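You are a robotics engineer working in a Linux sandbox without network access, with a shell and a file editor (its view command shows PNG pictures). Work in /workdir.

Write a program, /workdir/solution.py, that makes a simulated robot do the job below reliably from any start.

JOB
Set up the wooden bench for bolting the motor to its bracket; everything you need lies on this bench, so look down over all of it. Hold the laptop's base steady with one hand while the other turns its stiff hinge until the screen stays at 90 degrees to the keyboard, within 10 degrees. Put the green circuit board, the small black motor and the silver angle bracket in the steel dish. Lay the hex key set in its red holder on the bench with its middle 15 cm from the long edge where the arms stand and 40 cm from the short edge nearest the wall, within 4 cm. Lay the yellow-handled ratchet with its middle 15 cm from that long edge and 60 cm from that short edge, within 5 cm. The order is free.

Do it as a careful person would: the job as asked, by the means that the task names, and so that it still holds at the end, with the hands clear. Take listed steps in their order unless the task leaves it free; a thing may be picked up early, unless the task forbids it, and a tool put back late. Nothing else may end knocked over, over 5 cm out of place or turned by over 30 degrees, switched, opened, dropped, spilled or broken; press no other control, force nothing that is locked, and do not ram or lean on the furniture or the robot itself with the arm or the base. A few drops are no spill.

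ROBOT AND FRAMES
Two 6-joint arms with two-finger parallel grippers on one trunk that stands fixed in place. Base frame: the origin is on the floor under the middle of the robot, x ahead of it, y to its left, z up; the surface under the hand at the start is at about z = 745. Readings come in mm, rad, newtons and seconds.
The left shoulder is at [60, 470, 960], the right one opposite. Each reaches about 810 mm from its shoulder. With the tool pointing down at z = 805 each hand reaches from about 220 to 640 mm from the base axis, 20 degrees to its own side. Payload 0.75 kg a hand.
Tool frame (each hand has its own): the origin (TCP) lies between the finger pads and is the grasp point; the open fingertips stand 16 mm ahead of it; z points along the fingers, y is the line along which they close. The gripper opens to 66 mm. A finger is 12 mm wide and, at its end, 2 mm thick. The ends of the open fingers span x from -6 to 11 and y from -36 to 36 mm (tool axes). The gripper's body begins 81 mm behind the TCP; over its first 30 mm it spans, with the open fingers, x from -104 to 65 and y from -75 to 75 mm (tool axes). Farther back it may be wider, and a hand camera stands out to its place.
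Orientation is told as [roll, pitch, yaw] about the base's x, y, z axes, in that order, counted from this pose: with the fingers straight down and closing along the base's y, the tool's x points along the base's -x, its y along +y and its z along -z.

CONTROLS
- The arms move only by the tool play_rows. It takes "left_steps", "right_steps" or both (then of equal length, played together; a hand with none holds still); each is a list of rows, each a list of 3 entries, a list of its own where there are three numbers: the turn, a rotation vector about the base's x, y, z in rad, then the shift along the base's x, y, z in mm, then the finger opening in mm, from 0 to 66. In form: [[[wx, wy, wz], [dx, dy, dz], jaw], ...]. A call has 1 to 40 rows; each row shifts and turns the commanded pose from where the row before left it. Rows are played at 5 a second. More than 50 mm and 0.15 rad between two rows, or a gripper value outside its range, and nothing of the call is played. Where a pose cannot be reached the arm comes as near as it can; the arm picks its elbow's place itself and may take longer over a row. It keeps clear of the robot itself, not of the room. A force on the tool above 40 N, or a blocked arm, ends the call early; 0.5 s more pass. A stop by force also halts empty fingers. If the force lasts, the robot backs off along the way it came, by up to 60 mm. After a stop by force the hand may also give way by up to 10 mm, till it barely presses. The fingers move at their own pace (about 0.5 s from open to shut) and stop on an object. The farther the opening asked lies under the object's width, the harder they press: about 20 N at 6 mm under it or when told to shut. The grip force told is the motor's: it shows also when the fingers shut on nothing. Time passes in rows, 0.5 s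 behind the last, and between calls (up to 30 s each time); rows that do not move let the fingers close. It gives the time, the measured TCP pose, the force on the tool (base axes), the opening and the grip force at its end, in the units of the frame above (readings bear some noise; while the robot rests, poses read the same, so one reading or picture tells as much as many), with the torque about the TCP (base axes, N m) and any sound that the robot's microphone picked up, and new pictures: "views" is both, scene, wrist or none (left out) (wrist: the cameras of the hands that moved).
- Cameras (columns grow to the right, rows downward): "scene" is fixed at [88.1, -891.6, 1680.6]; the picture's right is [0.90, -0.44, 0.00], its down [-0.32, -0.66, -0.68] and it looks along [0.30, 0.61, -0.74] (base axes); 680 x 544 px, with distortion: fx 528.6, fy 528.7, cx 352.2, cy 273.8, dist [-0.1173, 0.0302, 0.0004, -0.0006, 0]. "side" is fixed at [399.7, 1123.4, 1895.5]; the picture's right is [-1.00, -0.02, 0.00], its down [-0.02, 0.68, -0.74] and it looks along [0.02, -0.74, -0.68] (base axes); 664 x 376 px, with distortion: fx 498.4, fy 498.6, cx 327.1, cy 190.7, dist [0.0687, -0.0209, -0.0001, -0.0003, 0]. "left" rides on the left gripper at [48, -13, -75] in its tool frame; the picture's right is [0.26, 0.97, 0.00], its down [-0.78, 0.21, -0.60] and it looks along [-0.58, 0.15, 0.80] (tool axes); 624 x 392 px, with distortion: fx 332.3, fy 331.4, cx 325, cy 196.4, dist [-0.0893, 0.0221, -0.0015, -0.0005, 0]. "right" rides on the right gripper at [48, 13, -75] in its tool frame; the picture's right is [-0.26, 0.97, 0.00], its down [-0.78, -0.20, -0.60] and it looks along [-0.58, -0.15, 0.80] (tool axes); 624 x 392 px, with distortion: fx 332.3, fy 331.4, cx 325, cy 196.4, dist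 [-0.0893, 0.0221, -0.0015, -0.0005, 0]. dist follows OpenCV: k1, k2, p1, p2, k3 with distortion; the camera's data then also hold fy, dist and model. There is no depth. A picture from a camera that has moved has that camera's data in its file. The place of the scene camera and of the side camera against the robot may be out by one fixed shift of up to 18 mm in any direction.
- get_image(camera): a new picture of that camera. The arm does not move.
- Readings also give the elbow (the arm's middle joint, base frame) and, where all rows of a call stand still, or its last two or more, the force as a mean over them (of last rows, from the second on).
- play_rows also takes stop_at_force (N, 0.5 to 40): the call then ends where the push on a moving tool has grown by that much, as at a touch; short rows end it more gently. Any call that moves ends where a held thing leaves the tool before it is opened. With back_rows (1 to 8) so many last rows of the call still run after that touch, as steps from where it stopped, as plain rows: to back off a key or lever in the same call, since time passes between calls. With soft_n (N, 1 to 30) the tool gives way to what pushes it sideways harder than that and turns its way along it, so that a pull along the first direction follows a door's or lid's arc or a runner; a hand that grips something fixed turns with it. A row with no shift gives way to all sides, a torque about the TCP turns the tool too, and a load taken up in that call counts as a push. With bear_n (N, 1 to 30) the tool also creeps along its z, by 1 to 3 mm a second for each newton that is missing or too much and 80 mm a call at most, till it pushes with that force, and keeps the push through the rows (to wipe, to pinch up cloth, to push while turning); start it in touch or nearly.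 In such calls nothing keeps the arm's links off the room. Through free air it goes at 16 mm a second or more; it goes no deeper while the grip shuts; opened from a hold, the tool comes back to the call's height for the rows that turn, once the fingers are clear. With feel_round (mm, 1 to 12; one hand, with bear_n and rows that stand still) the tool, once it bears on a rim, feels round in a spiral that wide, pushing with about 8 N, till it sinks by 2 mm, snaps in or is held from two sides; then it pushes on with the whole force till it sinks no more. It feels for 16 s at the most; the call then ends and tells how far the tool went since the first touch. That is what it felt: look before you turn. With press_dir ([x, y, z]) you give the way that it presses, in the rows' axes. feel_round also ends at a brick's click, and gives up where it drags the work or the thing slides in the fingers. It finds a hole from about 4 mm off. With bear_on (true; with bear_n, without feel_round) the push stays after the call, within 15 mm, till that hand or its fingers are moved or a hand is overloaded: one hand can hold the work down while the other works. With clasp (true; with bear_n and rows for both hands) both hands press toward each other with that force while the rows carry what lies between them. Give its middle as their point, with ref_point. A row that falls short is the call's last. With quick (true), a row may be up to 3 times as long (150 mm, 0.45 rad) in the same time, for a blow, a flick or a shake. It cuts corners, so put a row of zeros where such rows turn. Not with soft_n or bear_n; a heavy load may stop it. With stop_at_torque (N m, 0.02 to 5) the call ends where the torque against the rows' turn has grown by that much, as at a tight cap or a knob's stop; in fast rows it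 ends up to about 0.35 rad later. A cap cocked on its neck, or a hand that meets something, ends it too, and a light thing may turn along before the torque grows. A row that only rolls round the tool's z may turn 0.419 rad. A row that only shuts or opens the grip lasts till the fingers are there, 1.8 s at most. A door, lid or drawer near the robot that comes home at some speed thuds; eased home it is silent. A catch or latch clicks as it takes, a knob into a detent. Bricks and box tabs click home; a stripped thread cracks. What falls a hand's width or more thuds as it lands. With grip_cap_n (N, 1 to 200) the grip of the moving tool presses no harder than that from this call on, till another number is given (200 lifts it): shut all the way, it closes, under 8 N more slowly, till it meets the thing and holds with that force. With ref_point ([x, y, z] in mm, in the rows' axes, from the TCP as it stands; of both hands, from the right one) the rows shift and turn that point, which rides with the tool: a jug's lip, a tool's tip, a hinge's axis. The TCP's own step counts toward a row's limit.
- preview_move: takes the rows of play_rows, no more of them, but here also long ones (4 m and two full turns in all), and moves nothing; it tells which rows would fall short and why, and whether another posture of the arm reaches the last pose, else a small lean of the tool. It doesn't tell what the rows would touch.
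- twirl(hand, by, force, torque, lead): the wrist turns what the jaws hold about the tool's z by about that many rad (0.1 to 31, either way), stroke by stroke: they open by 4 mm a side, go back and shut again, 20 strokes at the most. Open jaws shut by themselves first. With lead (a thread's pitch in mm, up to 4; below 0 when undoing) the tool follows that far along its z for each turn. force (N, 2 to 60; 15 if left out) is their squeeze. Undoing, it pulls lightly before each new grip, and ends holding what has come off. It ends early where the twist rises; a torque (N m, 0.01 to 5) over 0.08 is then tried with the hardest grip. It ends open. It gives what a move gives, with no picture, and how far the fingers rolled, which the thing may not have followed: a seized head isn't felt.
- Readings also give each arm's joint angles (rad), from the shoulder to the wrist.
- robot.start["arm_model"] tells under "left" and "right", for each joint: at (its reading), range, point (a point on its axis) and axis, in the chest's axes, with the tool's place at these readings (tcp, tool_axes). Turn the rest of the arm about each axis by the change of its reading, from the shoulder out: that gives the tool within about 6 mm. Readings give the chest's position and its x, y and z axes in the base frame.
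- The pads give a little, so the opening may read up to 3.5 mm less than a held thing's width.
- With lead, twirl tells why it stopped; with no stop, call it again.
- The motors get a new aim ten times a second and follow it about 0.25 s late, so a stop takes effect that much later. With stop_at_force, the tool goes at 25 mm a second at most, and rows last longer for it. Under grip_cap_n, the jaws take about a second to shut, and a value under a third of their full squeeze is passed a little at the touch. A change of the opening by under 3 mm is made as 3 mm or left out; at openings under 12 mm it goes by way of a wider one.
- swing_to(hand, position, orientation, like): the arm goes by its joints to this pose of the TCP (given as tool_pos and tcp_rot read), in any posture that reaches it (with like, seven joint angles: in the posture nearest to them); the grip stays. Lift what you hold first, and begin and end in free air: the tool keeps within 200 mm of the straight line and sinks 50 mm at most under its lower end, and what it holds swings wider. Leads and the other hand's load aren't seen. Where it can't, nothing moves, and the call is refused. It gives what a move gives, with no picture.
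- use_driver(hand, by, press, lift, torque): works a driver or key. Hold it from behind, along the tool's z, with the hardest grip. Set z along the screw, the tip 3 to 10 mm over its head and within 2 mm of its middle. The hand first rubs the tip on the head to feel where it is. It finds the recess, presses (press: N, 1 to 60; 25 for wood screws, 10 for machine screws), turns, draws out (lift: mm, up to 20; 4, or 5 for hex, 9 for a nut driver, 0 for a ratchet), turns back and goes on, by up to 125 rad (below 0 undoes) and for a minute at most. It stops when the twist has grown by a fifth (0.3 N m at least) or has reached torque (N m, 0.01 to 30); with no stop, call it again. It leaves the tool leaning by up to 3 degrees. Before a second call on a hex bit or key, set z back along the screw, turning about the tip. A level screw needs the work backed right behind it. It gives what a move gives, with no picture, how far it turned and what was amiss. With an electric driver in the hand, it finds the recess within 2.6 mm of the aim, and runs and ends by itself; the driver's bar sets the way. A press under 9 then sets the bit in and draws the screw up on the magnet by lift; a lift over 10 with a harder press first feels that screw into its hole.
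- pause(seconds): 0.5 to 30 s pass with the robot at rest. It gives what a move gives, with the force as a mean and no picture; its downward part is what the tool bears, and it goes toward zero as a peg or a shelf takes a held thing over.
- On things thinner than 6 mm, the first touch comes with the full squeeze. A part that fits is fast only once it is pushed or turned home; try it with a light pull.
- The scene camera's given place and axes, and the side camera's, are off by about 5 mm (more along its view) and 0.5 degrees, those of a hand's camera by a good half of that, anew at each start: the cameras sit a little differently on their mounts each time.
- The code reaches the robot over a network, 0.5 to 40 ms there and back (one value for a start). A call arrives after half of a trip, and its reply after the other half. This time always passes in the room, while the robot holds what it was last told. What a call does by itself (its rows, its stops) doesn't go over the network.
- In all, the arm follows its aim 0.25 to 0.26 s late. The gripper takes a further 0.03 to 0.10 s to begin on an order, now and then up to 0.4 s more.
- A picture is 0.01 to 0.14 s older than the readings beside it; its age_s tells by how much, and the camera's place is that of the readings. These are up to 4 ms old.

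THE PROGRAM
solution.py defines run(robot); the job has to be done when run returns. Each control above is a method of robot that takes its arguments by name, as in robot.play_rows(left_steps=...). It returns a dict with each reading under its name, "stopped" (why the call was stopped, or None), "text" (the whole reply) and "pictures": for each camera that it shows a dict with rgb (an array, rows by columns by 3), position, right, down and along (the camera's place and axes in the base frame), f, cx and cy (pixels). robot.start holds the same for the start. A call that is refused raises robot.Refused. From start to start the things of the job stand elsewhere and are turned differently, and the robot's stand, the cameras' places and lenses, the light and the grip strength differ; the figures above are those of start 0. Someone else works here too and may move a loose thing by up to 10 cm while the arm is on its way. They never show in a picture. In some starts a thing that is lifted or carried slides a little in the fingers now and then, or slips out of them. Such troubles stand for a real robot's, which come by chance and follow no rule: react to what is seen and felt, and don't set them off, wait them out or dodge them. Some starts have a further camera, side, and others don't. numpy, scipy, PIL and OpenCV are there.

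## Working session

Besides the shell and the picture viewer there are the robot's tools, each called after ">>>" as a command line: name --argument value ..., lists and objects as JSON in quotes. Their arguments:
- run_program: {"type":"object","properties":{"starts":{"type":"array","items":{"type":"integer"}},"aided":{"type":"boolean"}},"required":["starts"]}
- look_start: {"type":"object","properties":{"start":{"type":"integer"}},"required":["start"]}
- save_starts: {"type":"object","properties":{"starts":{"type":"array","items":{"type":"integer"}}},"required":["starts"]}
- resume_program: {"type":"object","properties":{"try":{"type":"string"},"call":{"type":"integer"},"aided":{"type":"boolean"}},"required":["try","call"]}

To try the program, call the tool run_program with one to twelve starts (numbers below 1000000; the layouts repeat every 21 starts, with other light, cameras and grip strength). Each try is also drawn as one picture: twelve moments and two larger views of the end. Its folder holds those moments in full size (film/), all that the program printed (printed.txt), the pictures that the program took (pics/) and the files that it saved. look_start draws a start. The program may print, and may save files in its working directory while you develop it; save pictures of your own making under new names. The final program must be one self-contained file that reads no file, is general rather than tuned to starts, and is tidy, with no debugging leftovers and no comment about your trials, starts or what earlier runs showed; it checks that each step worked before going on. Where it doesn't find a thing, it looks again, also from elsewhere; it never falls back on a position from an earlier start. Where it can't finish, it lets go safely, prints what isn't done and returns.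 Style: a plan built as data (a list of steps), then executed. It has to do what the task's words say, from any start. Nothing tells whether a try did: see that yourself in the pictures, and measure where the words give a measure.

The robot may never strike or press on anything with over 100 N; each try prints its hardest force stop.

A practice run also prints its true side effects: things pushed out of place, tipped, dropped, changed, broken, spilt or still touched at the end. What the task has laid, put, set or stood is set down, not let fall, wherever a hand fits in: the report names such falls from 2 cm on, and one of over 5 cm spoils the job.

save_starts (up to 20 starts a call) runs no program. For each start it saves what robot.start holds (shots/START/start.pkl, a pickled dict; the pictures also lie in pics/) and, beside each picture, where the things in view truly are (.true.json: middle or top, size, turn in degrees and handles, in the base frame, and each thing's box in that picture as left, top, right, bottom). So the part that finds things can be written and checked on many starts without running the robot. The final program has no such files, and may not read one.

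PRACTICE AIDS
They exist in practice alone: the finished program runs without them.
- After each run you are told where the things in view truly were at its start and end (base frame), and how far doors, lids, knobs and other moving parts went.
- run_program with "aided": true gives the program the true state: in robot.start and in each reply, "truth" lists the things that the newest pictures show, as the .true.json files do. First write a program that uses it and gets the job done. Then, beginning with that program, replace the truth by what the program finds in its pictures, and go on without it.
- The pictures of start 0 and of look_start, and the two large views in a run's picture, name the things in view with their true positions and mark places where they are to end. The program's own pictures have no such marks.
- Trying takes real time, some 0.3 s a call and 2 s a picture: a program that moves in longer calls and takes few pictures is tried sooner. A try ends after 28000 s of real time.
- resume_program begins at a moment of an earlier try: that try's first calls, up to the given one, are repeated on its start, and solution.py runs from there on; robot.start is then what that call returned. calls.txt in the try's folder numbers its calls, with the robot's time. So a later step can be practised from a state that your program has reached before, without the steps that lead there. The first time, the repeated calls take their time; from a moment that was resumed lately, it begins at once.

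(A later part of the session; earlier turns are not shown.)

>>> run_program --starts '[66,25,47,13,14,78,79,18,19,20,93,27]' --aided true

```text
start 66: the program ran to its end; ended at 648 s after 246 calls; force stops 0; side effects: none; picture: runs/018_start66/film.png
truly, at the start (base frame, mm): laptop middle [695.0, -172.0, 754.0], turned -8.0 degrees; laptop lid middle [667.0, -367.0, 857.0], turned to 130.3 degrees (shut 0.0, open 135.0); driver board middle [402.0, 41.0, 754.0], turned -158.0 degrees; steel parts dish middle [391.0, 235.0, 767.0], turned -157.0 degrees; stepper motor middle [459.0, -267.0, 774.0], turned 68.0 degrees; angle bracket middle [450.0, -91.0, 760.0], turned -25.0 degrees; hex key set middle [274.0, 43.0, 759.0], turned -154.0 degrees; packing bench top [525.0, -125.0, 745.0], turned -90.0 degrees; ratchet middle [475.0, -532.0, 761.0], turned -70.0 degrees
truly, at the end (base frame, mm): laptop middle [695.0, -172.0, 754.0], turned -8.0 degrees; laptop lid middle [678.0, -295.0, 886.0], turned to 91.4 degrees (shut 0.0, open 135.0); driver board middle [377.0, 230.0, 760.0], turned 106.0 degrees; steel parts dish middle [389.0, 233.0, 767.0], turned -156.0 degrees; stepper motor middle [413.0, 239.0, 779.0], turned -164.0 degrees; angle bracket middle [375.0, 215.0, 784.0], turned 15.0 degrees; hex key set middle [355.0, 5.0, 759.0], turned -45.0 degrees; packing bench top [525.0, -125.0, 745.0], turned -90.0 degrees; ratchet middle [350.0, -198.0, 761.0], turned -60.0 degrees
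truly, parts that move: laptop lid turns from 0 (shut) to 135 (open) degrees: 130.3 at the start, 90.9 to 130.5 on the way, 91.4 at the end; laptop power button slides from 0 (shut) to 2 (open) mm: -0 at the start, -0 to -0 on the way, -0 at the end
[95 345s] !! put the circuit board in the dish: what the left hand held has slipped out
[193 533s] !! lay the hex key set at its place: what the left hand held has slipped out
[246 638s] end; cpu 218 wall 1164

start 25: the program ran to its end; ended at 419 s after 173 calls; force stops 0; side effects: none; picture: runs/018_start25/film.png
truly, at the start (base frame, mm): laptop middle [669.0, -113.0, 754.0], turned -8.0 degrees; laptop lid middle [641.0, -308.0, 857.0], turned to 130.3 degrees (shut 0.0, open 135.0); driver board middle [370.0, 81.0, 754.0], turned -39.0 degrees; steel parts dish middle [548.0, 253.0, 767.0], turned 147.0 degrees; stepper motor middle [375.0, -264.0, 774.0], turned -124.0 degrees; angle bracket middle [390.0, -163.0, 760.0], turned 70.0 degrees; hex key set middle [230.0, 274.0, 759.0], turned -74.0 degrees; packing bench top [525.0, -75.0, 745.0], turned -90.0 degrees; ratchet middle [391.0, -413.0, 761.0], turned 38.0 degrees; laptop power button middle [506.0, -191.0, 764.0], slid to -0.0 (shut 0.0, open 2.0)
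truly, at the end (base frame, mm): laptop middle [669.0, -113.0, 754.0], turned -8.0 degrees; laptop lid middle [652.0, -235.0, 886.0], turned to 91.0 degrees (shut 0.0, open 135.0); driver board middle [547.0, 236.0, 760.0], turned -1.0 degrees; steel parts dish middle [548.0, 249.0, 767.0], turned 148.0 degrees; stepper motor middle [548.0, 279.0, 779.0], turned -1.0 degrees; angle bracket middle [550.0, 230.0, 784.0], turned 90.0 degrees; hex key set middle [347.0, 51.0, 759.0], turned 49.0 degrees; packing bench top [525.0, -75.0, 745.0], turned -90.0 degrees; ratchet middle [353.0, -145.0, 761.0], turned 61.0 degrees
truly, parts that move: laptop lid turns from 0 (shut) to 135 (open) degrees: 130.3 at the start, 91 to 130.5 on the way, 91 at the end; laptop power button slides from 0 (shut) to 2 (open) mm: -0 at the start, -0 to -0 on the way, -0 at the end
[51 165s] !! put the motor in the dish: the motor lies otherwise than planned
[173 408s] end; cpu 111 wall 806

start 47: the program ran to its end; ended at 362 s after 149 calls; force stops 0; side effects: none; picture: runs/018_start47/film.png
truly, at the start (base frame, mm): laptop middle [665.0, 128.0, 754.0], turned -10.0 degrees; laptop lid middle [633.0, -66.0, 857.0], turned to 130.3 degrees (shut 0.0, open 135.0); driver board middle [384.0, 286.0, 754.0], turned -28.0 degrees; steel parts dish middle [513.0, 389.0, 767.0], turned -92.0 degrees; stepper motor middle [422.0, 36.0, 774.0], turned -77.0 degrees; angle bracket middle [381.0, -30.0, 760.0], turned 102.0 degrees; hex key set middle [260.0, 225.0, 759.0], turned 54.0 degrees; packing bench top [525.0, 25.0, 745.0], turned -90.0 degrees; ratchet middle [501.0, -353.0, 761.0], turned 103.0 degrees
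truly, at the end (base frame, mm): laptop middle [665.0, 128.0, 754.0], turned -10.0 degrees; laptop lid middle [645.0, 5.0, 886.0], turned to 91.6 degrees (shut 0.0, open 135.0); driver board middle [513.0, 375.0, 758.0], turned -1.0 degrees; steel parts dish middle [512.0, 385.0, 767.0], turned -90.0 degrees; stepper motor middle [517.0, 423.0, 782.0], turned -2.0 degrees; angle bracket middle [518.0, 371.0, 782.0], turned 89.0 degrees; hex key set middle [360.0, 147.0, 759.0], turned 60.0 degrees; packing bench top [525.0, 25.0, 745.0], turned -90.0 degrees; ratchet middle [350.0, -52.0, 761.0], turned 150.0 degrees
truly, parts that move: laptop lid turns from 0 (shut) to 135 (open) degrees: 130.3 at the start, 91.6 to 130.6 on the way, 91.6 at the end; laptop power button slides from 0 (shut) to 2 (open) mm: -0 at the start, -0 to -0 on the way, -0 at the end
[116 290s] !! lay the ratchet at its place: what the right hand held has slipped out
[149 351s] end; cpu 117 wall 711

start 13: the program ran to its end; ended at 445 s after 195 calls; force stops 1, the hardest at 40 N; side effects: none; picture: runs/018_start13/film.png
truly, at the start (base frame, mm): laptop middle [670.0, -123.0, 754.0], turned -180.0 degrees; laptop lid middle [669.0, 74.0, 857.0], turned to 130.3 degrees (shut 0.0, open 135.0); driver board middle [380.0, -45.0, 754.0], turned -33.0 degrees; steel parts dish middle [497.0, 333.0, 767.0], turned 29.0 degrees; stepper motor middle [425.0, -254.0, 774.0], turned -109.0 degrees; angle bracket middle [371.0, -160.0, 760.0], turned 53.0 degrees; hex key set middle [296.0, 308.0, 759.0], turned -52.0 degrees; packing bench top [525.0, -75.0, 745.0], turned -90.0 degrees; ratchet middle [406.0, -389.0, 761.0], turned 172.0 degrees
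truly, at the end (base frame, mm): laptop middle [670.0, -123.0, 754.0], turned -180.0 degrees; laptop lid middle [670.0, -4.0, 887.0], turned to 89.0 degrees (shut 0.0, open 135.0); driver board middle [488.0, 339.0, 758.0], turned 59.0 degrees; steel parts dish middle [497.0, 334.0, 767.0], turned 29.0 degrees; stepper motor middle [522.0, 319.0, 779.0], turned -118.0 degrees; angle bracket middle [485.0, 347.0, 782.0], turned 150.0 degrees; hex key set middle [353.0, 45.0, 759.0], turned -120.0 degrees; packing bench top [525.0, -75.0, 745.0], turned -90.0 degrees; ratchet middle [350.0, -159.0, 761.0], turned -120.0 degrees
truly, parts that move: laptop lid turns from 0 (shut) to 135 (open) degrees: 130.3 at the start, 89 to 130.5 on the way, 89 at the end; laptop power button slides from 0 (shut) to 2 (open) mm: -0 at the start, -0 to -0 on the way, -0 at the end
[92 242s] !! put the angle bracket in the dish: the angle bracket lies otherwise than planned
[140 332s] !! lay the hex key set at its place: what the left hand held has slipped out
[195 436s] end; cpu 119 wall 762

start 14: the program ran to its end; ended at 385 s after 154 calls; force stops 0; side effects: none; picture: runs/018_start14/film.png
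truly, at the start (base frame, mm): laptop middle [647.0, -150.0, 754.0], turned 164.0 degrees; laptop lid middle [700.0, 39.0, 857.0], turned to 130.3 degrees (shut 0.0, open 135.0); driver board middle [374.0, -22.0, 754.0], turned -23.0 degrees; steel parts dish middle [466.0, 281.0, 767.0], turned 49.0 degrees; stepper motor middle [362.0, -281.0, 774.0], turned 150.0 degrees; angle bracket middle [277.0, -66.0, 760.0], turned -110.0 degrees; hex key set middle [241.0, 354.0, 759.0], turned 70.0 degrees; packing bench top [475.0, -75.0, 745.0], turned -90.0 degrees; ratchet middle [348.0, -497.0, 761.0], turned 82.0 degrees
truly, at the end (base frame, mm): laptop middle [647.0, -150.0, 754.0], turned 164.0 degrees; laptop lid middle [679.0, -36.0, 887.0], turned to 88.9 degrees (shut 0.0, open 135.0); driver board middle [453.0, 288.0, 758.0], turned 58.0 degrees; steel parts dish middle [461.0, 282.0, 767.0], turned 49.0 degrees; stepper motor middle [485.0, 266.0, 779.0], turned 148.0 degrees; angle bracket middle [452.0, 287.0, 782.0], turned 58.0 degrees; hex key set middle [301.0, 45.0, 759.0], turned 87.0 degrees; packing bench top [475.0, -75.0, 745.0], turned -90.0 degrees; ratchet middle [302.0, -150.0, 761.0], turned 60.0 degrees
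truly, parts that move: laptop lid turns from 0 (shut) to 135 (open) degrees: 130.3 at the start, 88.9 to 130.6 on the way, 88.9 at the end; laptop power button slides from 0 (shut) to 2 (open) mm: -0 at the start, -0 to -0 on the way, -0 at the end
[154 374s] end; cpu 121 wall 808

start 78: the program ran to its end; ended at 404 s after 175 calls; force stops 0; side effects: none; picture: runs/018_start78/film.png
truly, at the start (base frame, mm): laptop middle [687.0, -221.0, 754.0], turned -91.0 degrees; laptop lid middle [490.0, -217.0, 857.0], turned to 130.3 degrees (shut 0.0, open 135.0); driver board middle [490.0, -123.0, 754.0], turned -77.0 degrees; steel parts dish middle [592.0, 113.0, 767.0], turned -5.0 degrees; stepper motor middle [343.0, -184.0, 774.0], turned -77.0 degrees; angle bracket middle [375.0, -18.0, 760.0], turned 22.0 degrees; hex key set middle [228.0, 27.0, 759.0], turned -76.0 degrees; packing bench top [525.0, -175.0, 745.0], turned -90.0 degrees; ratchet middle [406.0, -514.0, 761.0], turned 38.0 degrees
truly, at the end (base frame, mm): laptop middle [687.0, -221.0, 754.0], turned -91.0 degrees; laptop lid middle [572.0, -219.0, 886.0], turned to 86.9 degrees (shut 0.0, open 135.0); driver board middle [590.0, 129.0, 758.0], turned 176.0 degrees; steel parts dish middle [588.0, 117.0, 767.0], turned -9.0 degrees; stepper motor middle [589.0, 91.0, 779.0], turned 2.0 degrees; angle bracket middle [588.0, 134.0, 782.0], turned -1.0 degrees; hex key set middle [354.0, -56.0, 759.0], turned -86.0 degrees; packing bench top [525.0, -175.0, 745.0], turned -90.0 degrees; ratchet middle [344.0, -249.0, 761.0], turned -150.0 degrees
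truly, parts that move: laptop lid turns from 0 (shut) to 135 (open) degrees: 130.3 at the start, 86.9 to 130.5 on the way, 86.9 at the end; laptop power button slides from 0 (shut) to 2 (open) mm: -0 at the start, -0 to -0 on the way, -0 at the end
[51 158s] !! put the circuit board in the dish: the circuit board lies otherwise than planned
[175 396s] end; cpu 107 wall 710

start 79: the program ran to its end; ended at 1844 s after 688 calls; force stops 0; side effects: stepper motor was let fall 19 cm into its place; picture: runs/018_start79/film.png
truly, at the start (base frame, mm): laptop middle [634.0, -66.0, 754.0], turned -8.0 degrees; laptop lid middle [608.0, -261.0, 857.0], turned to 130.3 degrees (shut 0.0, open 135.0); driver board middle [356.0, 105.0, 754.0], turned -30.0 degrees; steel parts dish middle [441.0, 320.0, 767.0], turned 70.0 degrees; stepper motor middle [286.0, -231.0, 774.0], turned 9.0 degrees; angle bracket middle [252.0, 11.0, 760.0], turned -9.0 degrees; hex key set middle [252.0, 293.0, 759.0], turned -114.0 degrees; packing bench top [475.0, -25.0, 745.0], turned -90.0 degrees; ratchet middle [438.0, -414.0, 761.0], turned 122.0 degrees; laptop power button middle [472.0, -145.0, 764.0], slid to -0.0 (shut 0.0, open 2.0)
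truly, at the end (base frame, mm): laptop middle [634.0, -66.0, 754.0], turned -8.0 degrees; laptop lid middle [618.0, -183.0, 887.0], turned to 88.5 degrees (shut 0.0, open 135.0); driver board middle [439.0, 334.0, 758.0], turned -1.0 degrees; steel parts dish middle [439.0, 323.0, 767.0], turned 70.0 degrees; stepper motor middle [119.0, -265.0, 850.0], turned 87.0 degrees; angle bracket middle [429.0, 346.0, 782.0], turned -90.0 degrees; hex key set middle [294.0, 94.0, 759.0], turned -120.0 degrees; packing bench top [475.0, -25.0, 745.0], turned -90.0 degrees; ratchet middle [301.0, -104.0, 761.0], turned 60.0 degrees
truly, parts that move: laptop lid turns from 0 (shut) to 135 (open) degrees: 130.3 at the start, 88.5 to 130.5 on the way, 88.5 at the end; laptop power button slides from 0 (shut) to 2 (open) mm: -0 at the start, -0 to -0 on the way, -0 at the end
[62 191s] !! put the motor in the dish: what the right hand held has slipped out
[82 243s] !! put the motor in the dish: the motor is not to be seen
[102 301s] !! put the motor in the dish: the motor is not to be seen
[122 357s] !! put the motor in the dish: the motor is not to be seen
[142 411s] !! put the motor in the dish: the motor is not to be seen
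[162 467s] !! put the motor in the dish: the motor is not to be seen
[182 525s] !! put the motor in the dish: the motor is not to be seen
[202 578s] !! put the motor in the dish: the motor is not to be seen
[272 748s] !! lay the hex key set at its place: what the left hand held has slipped out
[375 996s] !! put the motor in the dish: the motor is not to be seen
[395 1052s] !! put the motor in the dish: the motor is not to be seen
[415 1105s] !! put the motor in the dish: the motor is not to be seen
[435 1160s] !! put the motor in the dish: the motor is not to be seen
[455 1215s] !! put the motor in the dish: the motor is not to be seen
[475 1270s] !! put the motor in the dish: the motor is not to be seen
[495 1325s] !! put the motor in the dish: the motor is not to be seen
[515 1381s] !! put the motor in the dish: the motor is not to be seen
[541 1450s] !! put the motor in the dish: the motor is not to be seen
[561 1504s] !! put the motor in the dish: the motor is not to be seen
[581 1557s] !! put the motor in the dish: the motor is not to be seen
[601 1610s] !! put the motor in the dish: the motor is not to be seen
[621 1664s] !! put the motor in the dish: the motor is not to be seen
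[641 1716s] !! put the motor in the dish: the motor is not to be seen
[661 1770s] !! put the motor in the dish: the motor is not to be seen
[681 1827s] !! put the motor in the dish: the motor is not to be seen
[688 1833s] !! NOT DONE: put the motor in the dish
[688 1833s] end; cpu 549 wall 2688

start 18: the program ran to its end; ended at 388 s after 161 calls; force stops 0; side effects: none; picture: runs/018_start18/film.png
truly, at the start (base frame, mm): laptop middle [646.0, -160.0, 754.0], turned -82.0 degrees; laptop lid middle [451.0, -187.0, 857.0], turned to 130.3 degrees (shut 0.0, open 135.0); driver board middle [368.0, -15.0, 754.0], turned 27.0 degrees; steel parts dish middle [443.0, 271.0, 767.0], turned -123.0 degrees; stepper motor middle [313.0, -101.0, 774.0], turned 20.0 degrees; angle bracket middle [382.0, -103.0, 760.0], turned -53.0 degrees; hex key set middle [289.0, 177.0, 759.0], turned -91.0 degrees; ratchet middle [320.0, -318.0, 761.0], turned 5.0 degrees
truly, at the end (base frame, mm): laptop middle [646.0, -160.0, 754.0], turned -82.0 degrees; laptop lid middle [527.0, -177.0, 887.0], turned to 89.8 degrees (shut 0.0, open 135.0); driver board middle [434.0, 274.0, 758.0], turned 59.0 degrees; steel parts dish middle [442.0, 271.0, 767.0], turned -124.0 degrees; stepper motor middle [468.0, 254.0, 779.0], turned 59.0 degrees; angle bracket middle [434.0, 277.0, 782.0], turned 58.0 degrees; hex key set middle [300.0, -5.0, 759.0], turned -90.0 degrees; packing bench top [475.0, -125.0, 745.0], turned -90.0 degrees; ratchet middle [302.0, -201.0, 761.0], turned 60.0 degrees
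truly, parts that move: laptop lid turns from 0 (shut) to 135 (open) degrees: 130.3 at the start, 89.8 to 130.5 on the way, 89.8 at the end; laptop power button slides from 0 (shut) to 2 (open) mm: -0 at the start, -0 to -0 on the way, -0 at the end
[37 134s] !! put the circuit board in the dish: the fingers have missed the circuit board: they are 49 mm apart
[60 180s] !! put the motor in the dish: the motor lies otherwise than planned
[128 320s] !! lay the ratchet at its place: what the right hand held has slipped out
[161 376s] end; cpu 125 wall 752

start 19: the program ran to its end; ended at 419 s after 169 calls; force stops 0; side effects: none; picture: runs/018_start19/film.png
truly, at the start (base frame, mm): laptop middle [630.0, -130.0, 754.0], turned -90.0 degrees; laptop lid middle [433.0, -130.0, 857.0], turned to 130.3 degrees (shut 0.0, open 135.0); driver board middle [255.0, -15.0, 754.0], turned -142.0 degrees; steel parts dish middle [436.0, 175.0, 767.0], turned 72.0 degrees; stepper motor middle [288.0, -230.0, 774.0], turned -69.0 degrees; angle bracket middle [455.0, 2.0, 760.0], turned 9.0 degrees; hex key set middle [247.0, 189.0, 759.0], turned 111.0 degrees; packing bench top [525.0, -125.0, 745.0], turned -90.0 degrees; ratchet middle [340.0, -420.0, 761.0], turned -98.0 degrees
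truly, at the end (base frame, mm): laptop middle [630.0, -130.0, 754.0], turned -90.0 degrees; laptop lid middle [506.0, -130.0, 886.0], turned to 91.6 degrees (shut 0.0, open 135.0); driver board middle [416.0, 182.0, 758.0], turned 60.0 degrees; steel parts dish middle [425.0, 177.0, 767.0], turned 72.0 degrees; stepper motor middle [447.0, 159.0, 779.0], turned 59.0 degrees; angle bracket middle [412.0, 177.0, 782.0], turned 60.0 degrees; hex key set middle [353.0, -5.0, 759.0], turned -43.0 degrees; packing bench top [525.0, -125.0, 745.0], turned -90.0 degrees; ratchet middle [357.0, -195.0, 761.0], turned -61.0 degrees
truly, parts that move: laptop lid turns from 0 (shut) to 135 (open) degrees: 130.3 at the start, 91.5 to 130.5 on the way, 91.6 at the end; laptop power button slides from 0 (shut) to 2 (open) mm: -0 at the start, -0 to -0 on the way, -0 at the end
[102 278s] !! put the angle bracket in the dish: the angle bracket lies otherwise than planned
[169 408s] end; cpu 121 wall 765

start 20: the program ran to its end; ended at 419 s after 179 calls; force stops 0; side effects: none; picture: runs/018_start20/film.png
truly, at the start (base frame, mm): laptop middle [668.0, -114.0, 754.0], turned -72.0 degrees; laptop lid middle [481.0, -174.0, 857.0], turned to 130.3 degrees (shut 0.0, open 135.0); driver board middle [345.0, 40.0, 754.0], turned -51.0 degrees; steel parts dish middle [455.0, 218.0, 767.0], turned 115.0 degrees; stepper motor middle [223.0, -161.0, 774.0], turned -87.0 degrees; angle bracket middle [309.0, -174.0, 760.0], turned 141.0 degrees; hex key set middle [294.0, 307.0, 759.0], turned -5.0 degrees; packing bench top [475.0, -125.0, 745.0], turned -90.0 degrees; ratchet middle [390.0, -429.0, 761.0], turned 33.0 degrees
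truly, at the end (base frame, mm): laptop middle [668.0, -114.0, 754.0], turned -72.0 degrees; laptop lid middle [554.0, -150.0, 887.0], turned to 89.2 degrees (shut 0.0, open 135.0); driver board middle [451.0, 208.0, 758.0], turned -2.0 degrees; steel parts dish middle [452.0, 218.0, 767.0], turned 115.0 degrees; stepper motor middle [450.0, 247.0, 779.0], turned -179.0 degrees; angle bracket middle [457.0, 201.0, 782.0], turned 90.0 degrees; hex key set middle [304.0, -8.0, 759.0], turned -90.0 degrees; packing bench top [475.0, -125.0, 745.0], turned -90.0 degrees; ratchet middle [298.0, -201.0, 761.0], turned -59.0 degrees
truly, parts that move: laptop lid turns from 0 (shut) to 135 (open) degrees: 130.3 at the start, 89.2 to 130.5 on the way, 89.2 at the end; laptop power button slides from 0 (shut) to 2 (open) mm: -0 at the start, -0 to -0 on the way, -0 at the end
[71 205s] !! put the motor in the dish: the motor lies otherwise than planned
[73 211s] !! put the motor in the dish: the motor lies otherwise than planned
[179 407s] end; cpu 115 wall 818

start 93: the program ran to its end; ended at 352 s after 134 calls; force stops 0; side effects: none; picture: runs/018_start93/film.png
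truly, at the start (base frame, mm): laptop middle [647.0, 103.0, 754.0], turned -8.0 degrees; laptop lid middle [621.0, -92.0, 857.0], turned to 130.3 degrees (shut 0.0, open 135.0); driver board middle [293.0, 289.0, 754.0], turned -25.0 degrees; steel parts dish middle [461.0, 428.0, 767.0], turned 164.0 degrees; stepper motor middle [270.0, -109.0, 774.0], turned -16.0 degrees; angle bracket middle [225.0, 86.0, 760.0], turned 166.0 degrees; hex key set middle [286.0, 430.0, 759.0], turned -97.0 degrees; packing bench top [475.0, 75.0, 745.0], turned -90.0 degrees; ratchet middle [488.0, -273.0, 761.0], turned 3.0 degrees
truly, at the end (base frame, mm): laptop middle [647.0, 103.0, 754.0], turned -8.0 degrees; laptop lid middle [631.0, -17.0, 886.0], turned to 90.1 degrees (shut 0.0, open 135.0); driver board middle [451.0, 433.0, 758.0], turned 62.0 degrees; steel parts dish middle [461.0, 428.0, 767.0], turned 166.0 degrees; stepper motor middle [486.0, 415.0, 779.0], turned 59.0 degrees; angle bracket middle [450.0, 431.0, 782.0], turned 59.0 degrees; hex key set middle [298.0, 196.0, 759.0], turned 75.0 degrees; packing bench top [475.0, 75.0, 745.0], turned -90.0 degrees; ratchet middle [298.0, -5.0, 761.0], turned 61.0 degrees
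truly, parts that move: laptop lid turns from 0 (shut) to 135 (open) degrees: 130.3 at the start, 90.1 to 130.6 on the way, 90.1 at the end; laptop power button slides from 0 (shut) to 2 (open) mm: -0 at the start, -0 to -0 on the way, -0 at the end
[134 340s] end; cpu 110 wall 682

start 27: the program ran to its end; ended at 2216 s after 669 calls; force stops 0; side effects: none; picture: runs/018_start27/film.png
truly, at the start (base frame, mm): laptop middle [606.0, -140.0, 754.0], turned -90.0 degrees; laptop lid middle [409.0, -141.0, 857.0], turned to 130.3 degrees (shut 0.0, open 135.0); driver board middle [288.0, 7.0, 754.0], turned 90.0 degrees; steel parts dish middle [481.0, 279.0, 767.0], turned 2.0 degrees; stepper motor middle [331.0, -82.0, 774.0], turned -132.0 degrees; angle bracket middle [358.0, 11.0, 760.0], turned 2.0 degrees; hex key set middle [265.0, 230.0, 759.0], turned 175.0 degrees; packing bench top [525.0, -75.0, 745.0], turned -90.0 degrees; ratchet middle [394.0, -325.0, 761.0], turned 65.0 degrees
truly, at the end (base frame, mm): laptop middle [610.0, -139.0, 754.0], turned -88.0 degrees; laptop lid middle [609.0, -139.0, 770.0], turned to -0.0 degrees (shut 0.0, open 135.0); driver board middle [472.0, 283.0, 758.0], turned 62.0 degrees; steel parts dish middle [482.0, 277.0, 767.0], turned 4.0 degrees; stepper motor middle [507.0, 262.0, 779.0], turned -119.0 degrees; angle bracket middle [475.0, 282.0, 782.0], turned 60.0 degrees; hex key set middle [351.0, 52.0, 759.0], turned -91.0 degrees; packing bench top [525.0, -75.0, 745.0], turned -90.0 degrees; ratchet middle [355.0, -146.0, 761.0], turned 41.0 degrees
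truly, parts that move: laptop lid turns from 0 (shut) to 135 (open) degrees: 130.3 at the start, -0 to 130.5 on the way, -0 at the end; laptop power button slides from 0 (shut) to 2 (open) mm: -0 at the start, -0 to -0 on the way, -0 at the end
[174 646s] !! put the circuit board in the dish: what the left hand held has slipped out
[207 713s] !! put the motor in the dish: the motor lies otherwise than planned
[220 734s] !! put the motor in the dish: what the left hand held has slipped out
[317 953s] !! lay the ratchet at its place: what the right hand held has slipped out
[669 2192s] !! NOT DONE: turn the laptop's screen to 90 degrees
[669 2192s] end; cpu 992 wall 3328
```

```bash
cd /workdir; cut -c1-170 runs/018_start27/log.txt | head -40; echo; sed -n '/^\[49 /,/^\[82 /p' runs/018_start79/log.txt | cut -c1-150; for s in 66 25 47 13 14 78 79 18 19 20 93 27; do echo "== $s"; grep -E "loose.*(!!|none)|STOP|SOUND|FAILED" runs/018_start$s/log.txt | cut -c1-130 | awk '!seen[substr($0,index($0,"]"))]++' | head -8; done
```

```text
[4 9s] furniture 2 ben:5,0,-0° lap:4,-5,1°,lid133/130
[6 28s]   calibrate l 0.74 J[-0.9 -0.  -0.4  2.2  0.3  0.8] B[-1.  0.  2.] [-2.3 -2.3 -1.1] ben:0,-1,-0° lap:-1,-3,1°,lid133/130
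[9 35s]   calibrate r 0.45 J[ 1.  -0.1 -0.3 -2.9 -0.3  2.1] B[ 1. -2.  1.] [ 0.6  1.2 -3.3] ben:0,0,-0° lap:-2,-3,1°,lid133/130
[9 35s] loose 4 dis:-2,2,0° key:-2,-0,1° boa:-2,-1,0° rat:-2,-2,2° mot:-4,1,30°!! bra:-8,0,3°
[9 35s] lid holder right [ 656. -295.  779.] lean 35 spot [-103.3  210.     0. ] lean 50
[12 50s]  measure lap:-2,-3,1°,lid131/130
[13 50s]   calibrate r 0.53 J[ 1.3  0.4 -0.4 -2.5 -0.4  2.6] B[-1. -6.  0.] [ 0.6  1.2 -3.3] ben:0,1,-0° lap:-3,-1,1°,lid131/130
[18 71s]   calibrate l 0.60 J[-0.7  0.4 -0.7  1.9  0.3  0.9] B[-4.  3.  3.] [-2.3 -2.3 -1.1] ben:-0,3,-0° lap:-3,-1,1°,lid131/130
[21 79s]  measure lap:-4,-0,1°,lid92/91
[28 105s]  measure lap:-1,-1,1°,lid112/91
[28 105s] lid holder right [ 657. -292.  779.] lean 35 spot [-103.3  210.     0. ] lean 80
[31 119s]  measure lap:-3,-4,1°,lid114/8
[32 119s]   calibrate r 0.32 J[ 1.3  0.4 -0.3 -2.4 -0.4  2.7] B[-1. -6. -0.] [ 0.6  1.2 -3.3] ben:-0,3,-0° lap:-3,-1,1°,lid114/8
[37 140s]   calibrate l FAILED J[-0.7  0.4 -0.7  1.9  0.3  0.9] B[-4.  3.  3.] [-2.3 -2.3 -1.1] ben:-0,3,-0° lap:-3,-1,1°,lid114/-0
[40 146s]  measure lap:-3,-1,1°,lid114/-0
[48 174s]  measure lap:-1,-2,-0°,lid114/-0
[48 174s] lid holder right [ 658. -294.  779.] lean 35 spot [-103.3  210.     0. ] lean 80
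[51 191s]  measure lap:-1,-2,0°,lid114/-0
[52 191s]   calibrate r FAILED J[ 1.3  0.5 -0.4 -2.4 -0.4  2.7] B[-1. -6. -0.] [ 0.6  1.2 -3.3] ben:-0,3,-0° lap:-1,-2,0°,lid114/-0
[57 213s]   calibrate l FAILED J[-0.6  0.4 -0.7  1.9  0.3  0.9] B[-4.  3.  3.] [-2.3 -2.3 -1.1] ben:-0,3,-0° lap:-1,-2,0°,lid114/-0
[60 218s]  measure lap:-1,-2,0°,lid114/-0
[67 246s]  measure lap:-2,-3,0°,lid114/-0
[67 246s] lid holder right [ 658. -294.  779.] lean 35 spot [-103.3  210.     0. ] lean 80
[70 263s]  measure lap:-2,-2,0°,lid114/-0
[71 263s]   calibrate r FAILED J[ 1.3  0.5 -0.4 -2.4 -0.4  2.7] B[-1. -5. -0.] [ 0.6  1.2 -3.3] ben:-0,3,-0° lap:-2,-2,0°,lid114/-0
[76 285s]   calibrate l FAILED J[-0.7  0.4 -0.7  1.9  0.3  0.9] B[-4.  3.  3.] [-2.3 -2.3 -1.1] ben:-0,3,-0° lap:-2,-2,0°,lid114/-0
[79 291s]  measure lap:-2,-2,1°,lid114/-0
[87 320s]  measure lap:-2,-2,0°,lid114/-0
[87 320s] lid holder right [ 658. -294.  779.] lean 35 spot [-103.3  210.     0. ] lean 80
[90 337s]  measure lap:-3,-2,0°,lid114/-0
[91 337s]   calibrate r FAILED J[ 1.3  0.5 -0.4 -2.4 -0.4  2.7] B[-1. -5. -0.] [ 0.6  1.2 -3.3] ben:-0,3,-0° lap:-3,-2,0°,lid114/-0
[96 358s]   calibrate l FAILED J[-0.7  0.4 -0.7  1.9  0.3  0.9] B[-5.  4.  3.] [-2.3 -2.3 -1.1] ben:-0,3,-0° lap:-3,-2,0°,lid114/-0
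[99 363s]  measure lap:-3,-1,1°,lid114/-0
[107 394s]  measure lap:-3,-1,0°,lid114/-0
[107 394s] lid holder right [ 657. -293.  779.] lean 35 spot [-103.3  210.     0. ] lean 80
[110 411s]  measure lap:-3,-1,0°,lid114/-0
[111 411s]   calibrate r FAILED J[ 1.3  0.5 -0.4 -2.5 -0.4  2.7] B[-1. -5. -0.] [ 0.6  1.2 -3.3] ben:-0,3,-0° lap:-3,-1,0°,lid114/-0
[116 433s]   calibrate l FAILED J[-0.7  0.4 -0.7  1.9  0.3  0.9] B[-5.  4.  3.] [-2.3 -2.3 -1.1] ben:-0,3,-0° lap:-3,-1,0°,lid114/-0
[119 438s]  measure lap:-3,0,1°,lid114/-0
[126 465s]  measure lap:-3,-0,0°,lid114/-0

== 66
[95 345s]    STOP stopped in row 8 (left hand): the held thing left the tool; the commanded pose is now the measured one
== 25
== 47
[19 78s]   calibrate r FAILED J[ 2.  -0.6  0.5 -4.2 -1.1 -2.4] B[-1.  2.  0.] [-1.8  1.8 -1.1] ben:-0,-2,-0° lap:-0,-2,1°,lid130/1
[116 290s]    STOP stopped in row 5 (right hand): the held thing left the tool; the commanded pose is now the measured one
== 13
[18 74s]   calibrate l FAILED J[-0.2  0.5 -0.6  0.3  1.7 -1.8] B[-2.  3.  1.] [ 3.5  1.8 -2.2] ben:1,-0,0° lap:1,-1,0°,lid130/130
[140 332s]    STOP stopped in row 7 (left hand): the held thing left the tool; the commanded pose is now the measured one
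[183 424s]    STOP stopped in row 5 (right hand): the force on the tool passed its limit at 40 N (the readings are from after the
== 14
== 78
[18 69s]   calibrate l FAILED J[ 2.  -0.1  0.  -4.2  0.   1.5] B[-6. -2.  0.] [-4.1  0.6  0. ] ben:0,4,0° lap:-1,4,0°,lid130/130
== 79
[19 79s]   calibrate r FAILED J[ 2.7  0.3  0.3 -6.2 -0.3  1.3] B[ 2.  4. -3.] [ 0.6  0.6 -2.2] ben:1,-0,-0° lap:0,-4,0°,lid131/130
[70 204s] loose 4 motor:none
[76 222s] loose 6 motor:none
[82 243s] loose 8 motor:none
[272 748s]    STOP stopped in row 8 (left hand): the held thing left the tool; the commanded pose is now the measured one
[280 760s] loose 4 key:-2,2,0° motor:none
== 18
[128 320s]    STOP stopped in row 11 (right hand): the held thing left the tool; the commanded pose is now the measured one
== 19
[9 36s] loose 4 dis:-2,-1,0° key:-1,-1,1° boa:-1,-1,-1° rat:-1,3,0° mot:-0,-1,-9° angle bracket:none
[15 62s] loose 6 angle bracket:none
[21 83s] loose 8 bra:10,22,154°!!
== 20
== 93
[14 55s]   calibrate l FAILED J[ 0.4 -0.7 -0.2  0.1 -0.8 -1. ] B[ 2. -7.  4.] [-2.9  1.2 -1.1] ben:2,1,0° lap:-3,5,1°,lid131/130
== 27
[9 35s] loose 4 dis:-2,2,0° key:-2,-0,1° boa:-2,-1,0° rat:-2,-2,2° mot:-4,1,30°!! bra:-8,0,3°
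[37 140s]   calibrate l FAILED J[-0.7  0.4 -0.7  1.9  0.3  0.9] B[-4.  3.  3.] [-2.3 -2.3 -1.1] ben:-0,3,-0° lap:-3,-1,1°,lid114/-
[52 191s]   calibrate r FAILED J[ 1.3  0.5 -0.4 -2.4 -0.4  2.7] B[-1. -6. -0.] [ 0.6  1.2 -3.3] ben:-0,3,-0° lap:-1,-2,0°,lid114/-
[57 213s]   calibrate l FAILED J[-0.6  0.4 -0.7  1.9  0.3  0.9] B[-4.  3.  3.] [-2.3 -2.3 -1.1] ben:-0,3,-0° lap:-1,-2,0°,lid114/-
[71 263s]   calibrate r FAILED J[ 1.3  0.5 -0.4 -2.4 -0.4  2.7] B[-1. -5. -0.] [ 0.6  1.2 -3.3] ben:-0,3,-0° lap:-2,-2,0°,lid114/-
[76 285s]   calibrate l FAILED J[-0.7  0.4 -0.7  1.9  0.3  0.9] B[-4.  3.  3.] [-2.3 -2.3 -1.1] ben:-0,3,-0° lap:-2,-2,0°,lid114/-
[91 337s]   calibrate r FAILED J[ 1.3  0.5 -0.4 -2.4 -0.4  2.7] B[-1. -5. -0.] [ 0.6  1.2 -3.3] ben:-0,3,-0° lap:-3,-2,0°,lid114/-
[96 358s]   calibrate l FAILED J[-0.7  0.4 -0.7  1.9  0.3  0.9] B[-5.  4.  3.] [-2.3 -2.3 -1.1] ben:-0,3,-0° lap:-3,-2,0°,lid114/-
```

View /workdir/runs/018_start27/film.png

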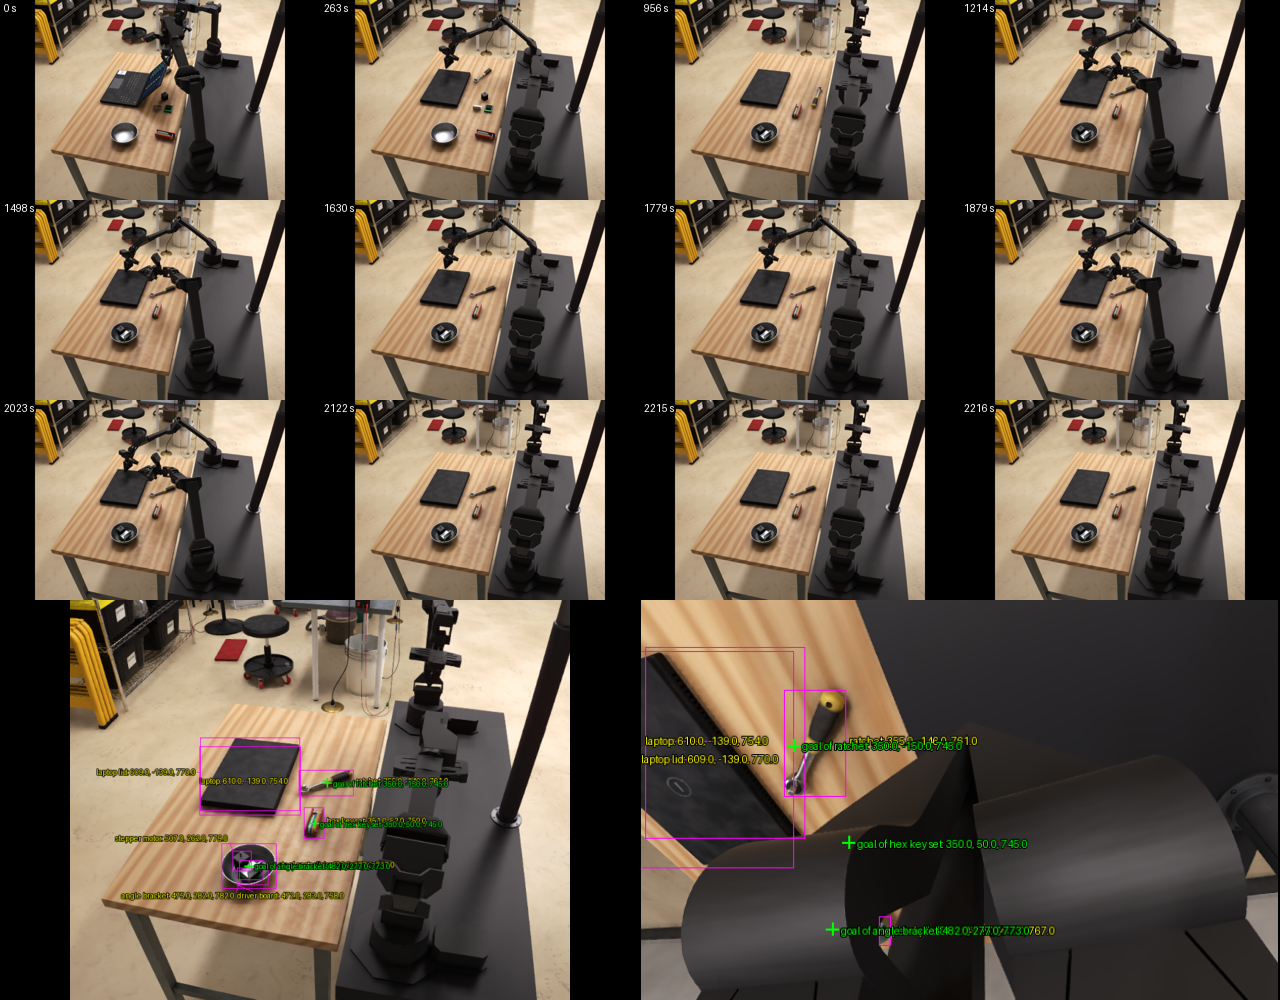

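```bash
cd /workdir; ls; ls src dev runs | head -150; wc -l src/*.py
```

```text
dev
pics
runs
shots
solution.py
src
src_v1
start0
dev:
__pycache__
a1.py
a2.py
b1.py
b2.py
b3.py
b4.py
b5.py
b6.py
b7.py
build.sh
cams4.pkl
colours.pkl
diag.py
ed.py
exp1.py
exp2.py
exp3.py
f1.py
f2.py
f3.py
f4.py
f5.py
faults_014_start4.pkl
faults_015_start1.pkl
faults_015_start2.pkl
faults_015_start3.pkl
faults_015_start5.pkl
fits.pkl
fits0.pkl
fits1.pkl
fixedcams.pkl
g1.py
g2.py
g3.py
g4.py
kin.py
l1.py
l2.py
l3.py
m.png
m2.png
main.py
mont.py
o1.txt
o2.txt
p1.py
p2.py
rapid.py
sh.py
surveys
sv.py
t1.py
t2.py
t3.py
t4.py
t5.py
t6.py
t7.py
t8.py
t9.py
tr.py
truth.py
truthlist.py
util.py
v1.py
v10.py
v10r.py
v11.py
v12.py
v12r.py
v13.py
v2.py
v20.py
v3.py
v4.py
v5.py
v6.py
v7.py
v8.py
v9.py

runs:
016_start1
016_start2
017_start0
017_start10
017_start11
017_start12
017_start6
017_start7
017_start8
017_start9
018_start13
018_start14
018_start18
018_start19
018_start20
018_start25
018_start27
018_start47
018_start66
018_start78
018_start79
018_start93

src:
a_base.py
b_shapes.py
c_view.py
d_arm.py
e_lid.py
f_moves.py
g_world.py
h_skills.py
i_plan.py
  118 src/a_base.py
  148 src/b_shapes.py
  387 src/c_view.py
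  279 src/d_arm.py
   97 src/e_lid.py
  113 src/f_moves.py
  242 src/g_world.py
  204 src/h_skills.py
   38 src/i_plan.py
 1626 total
```

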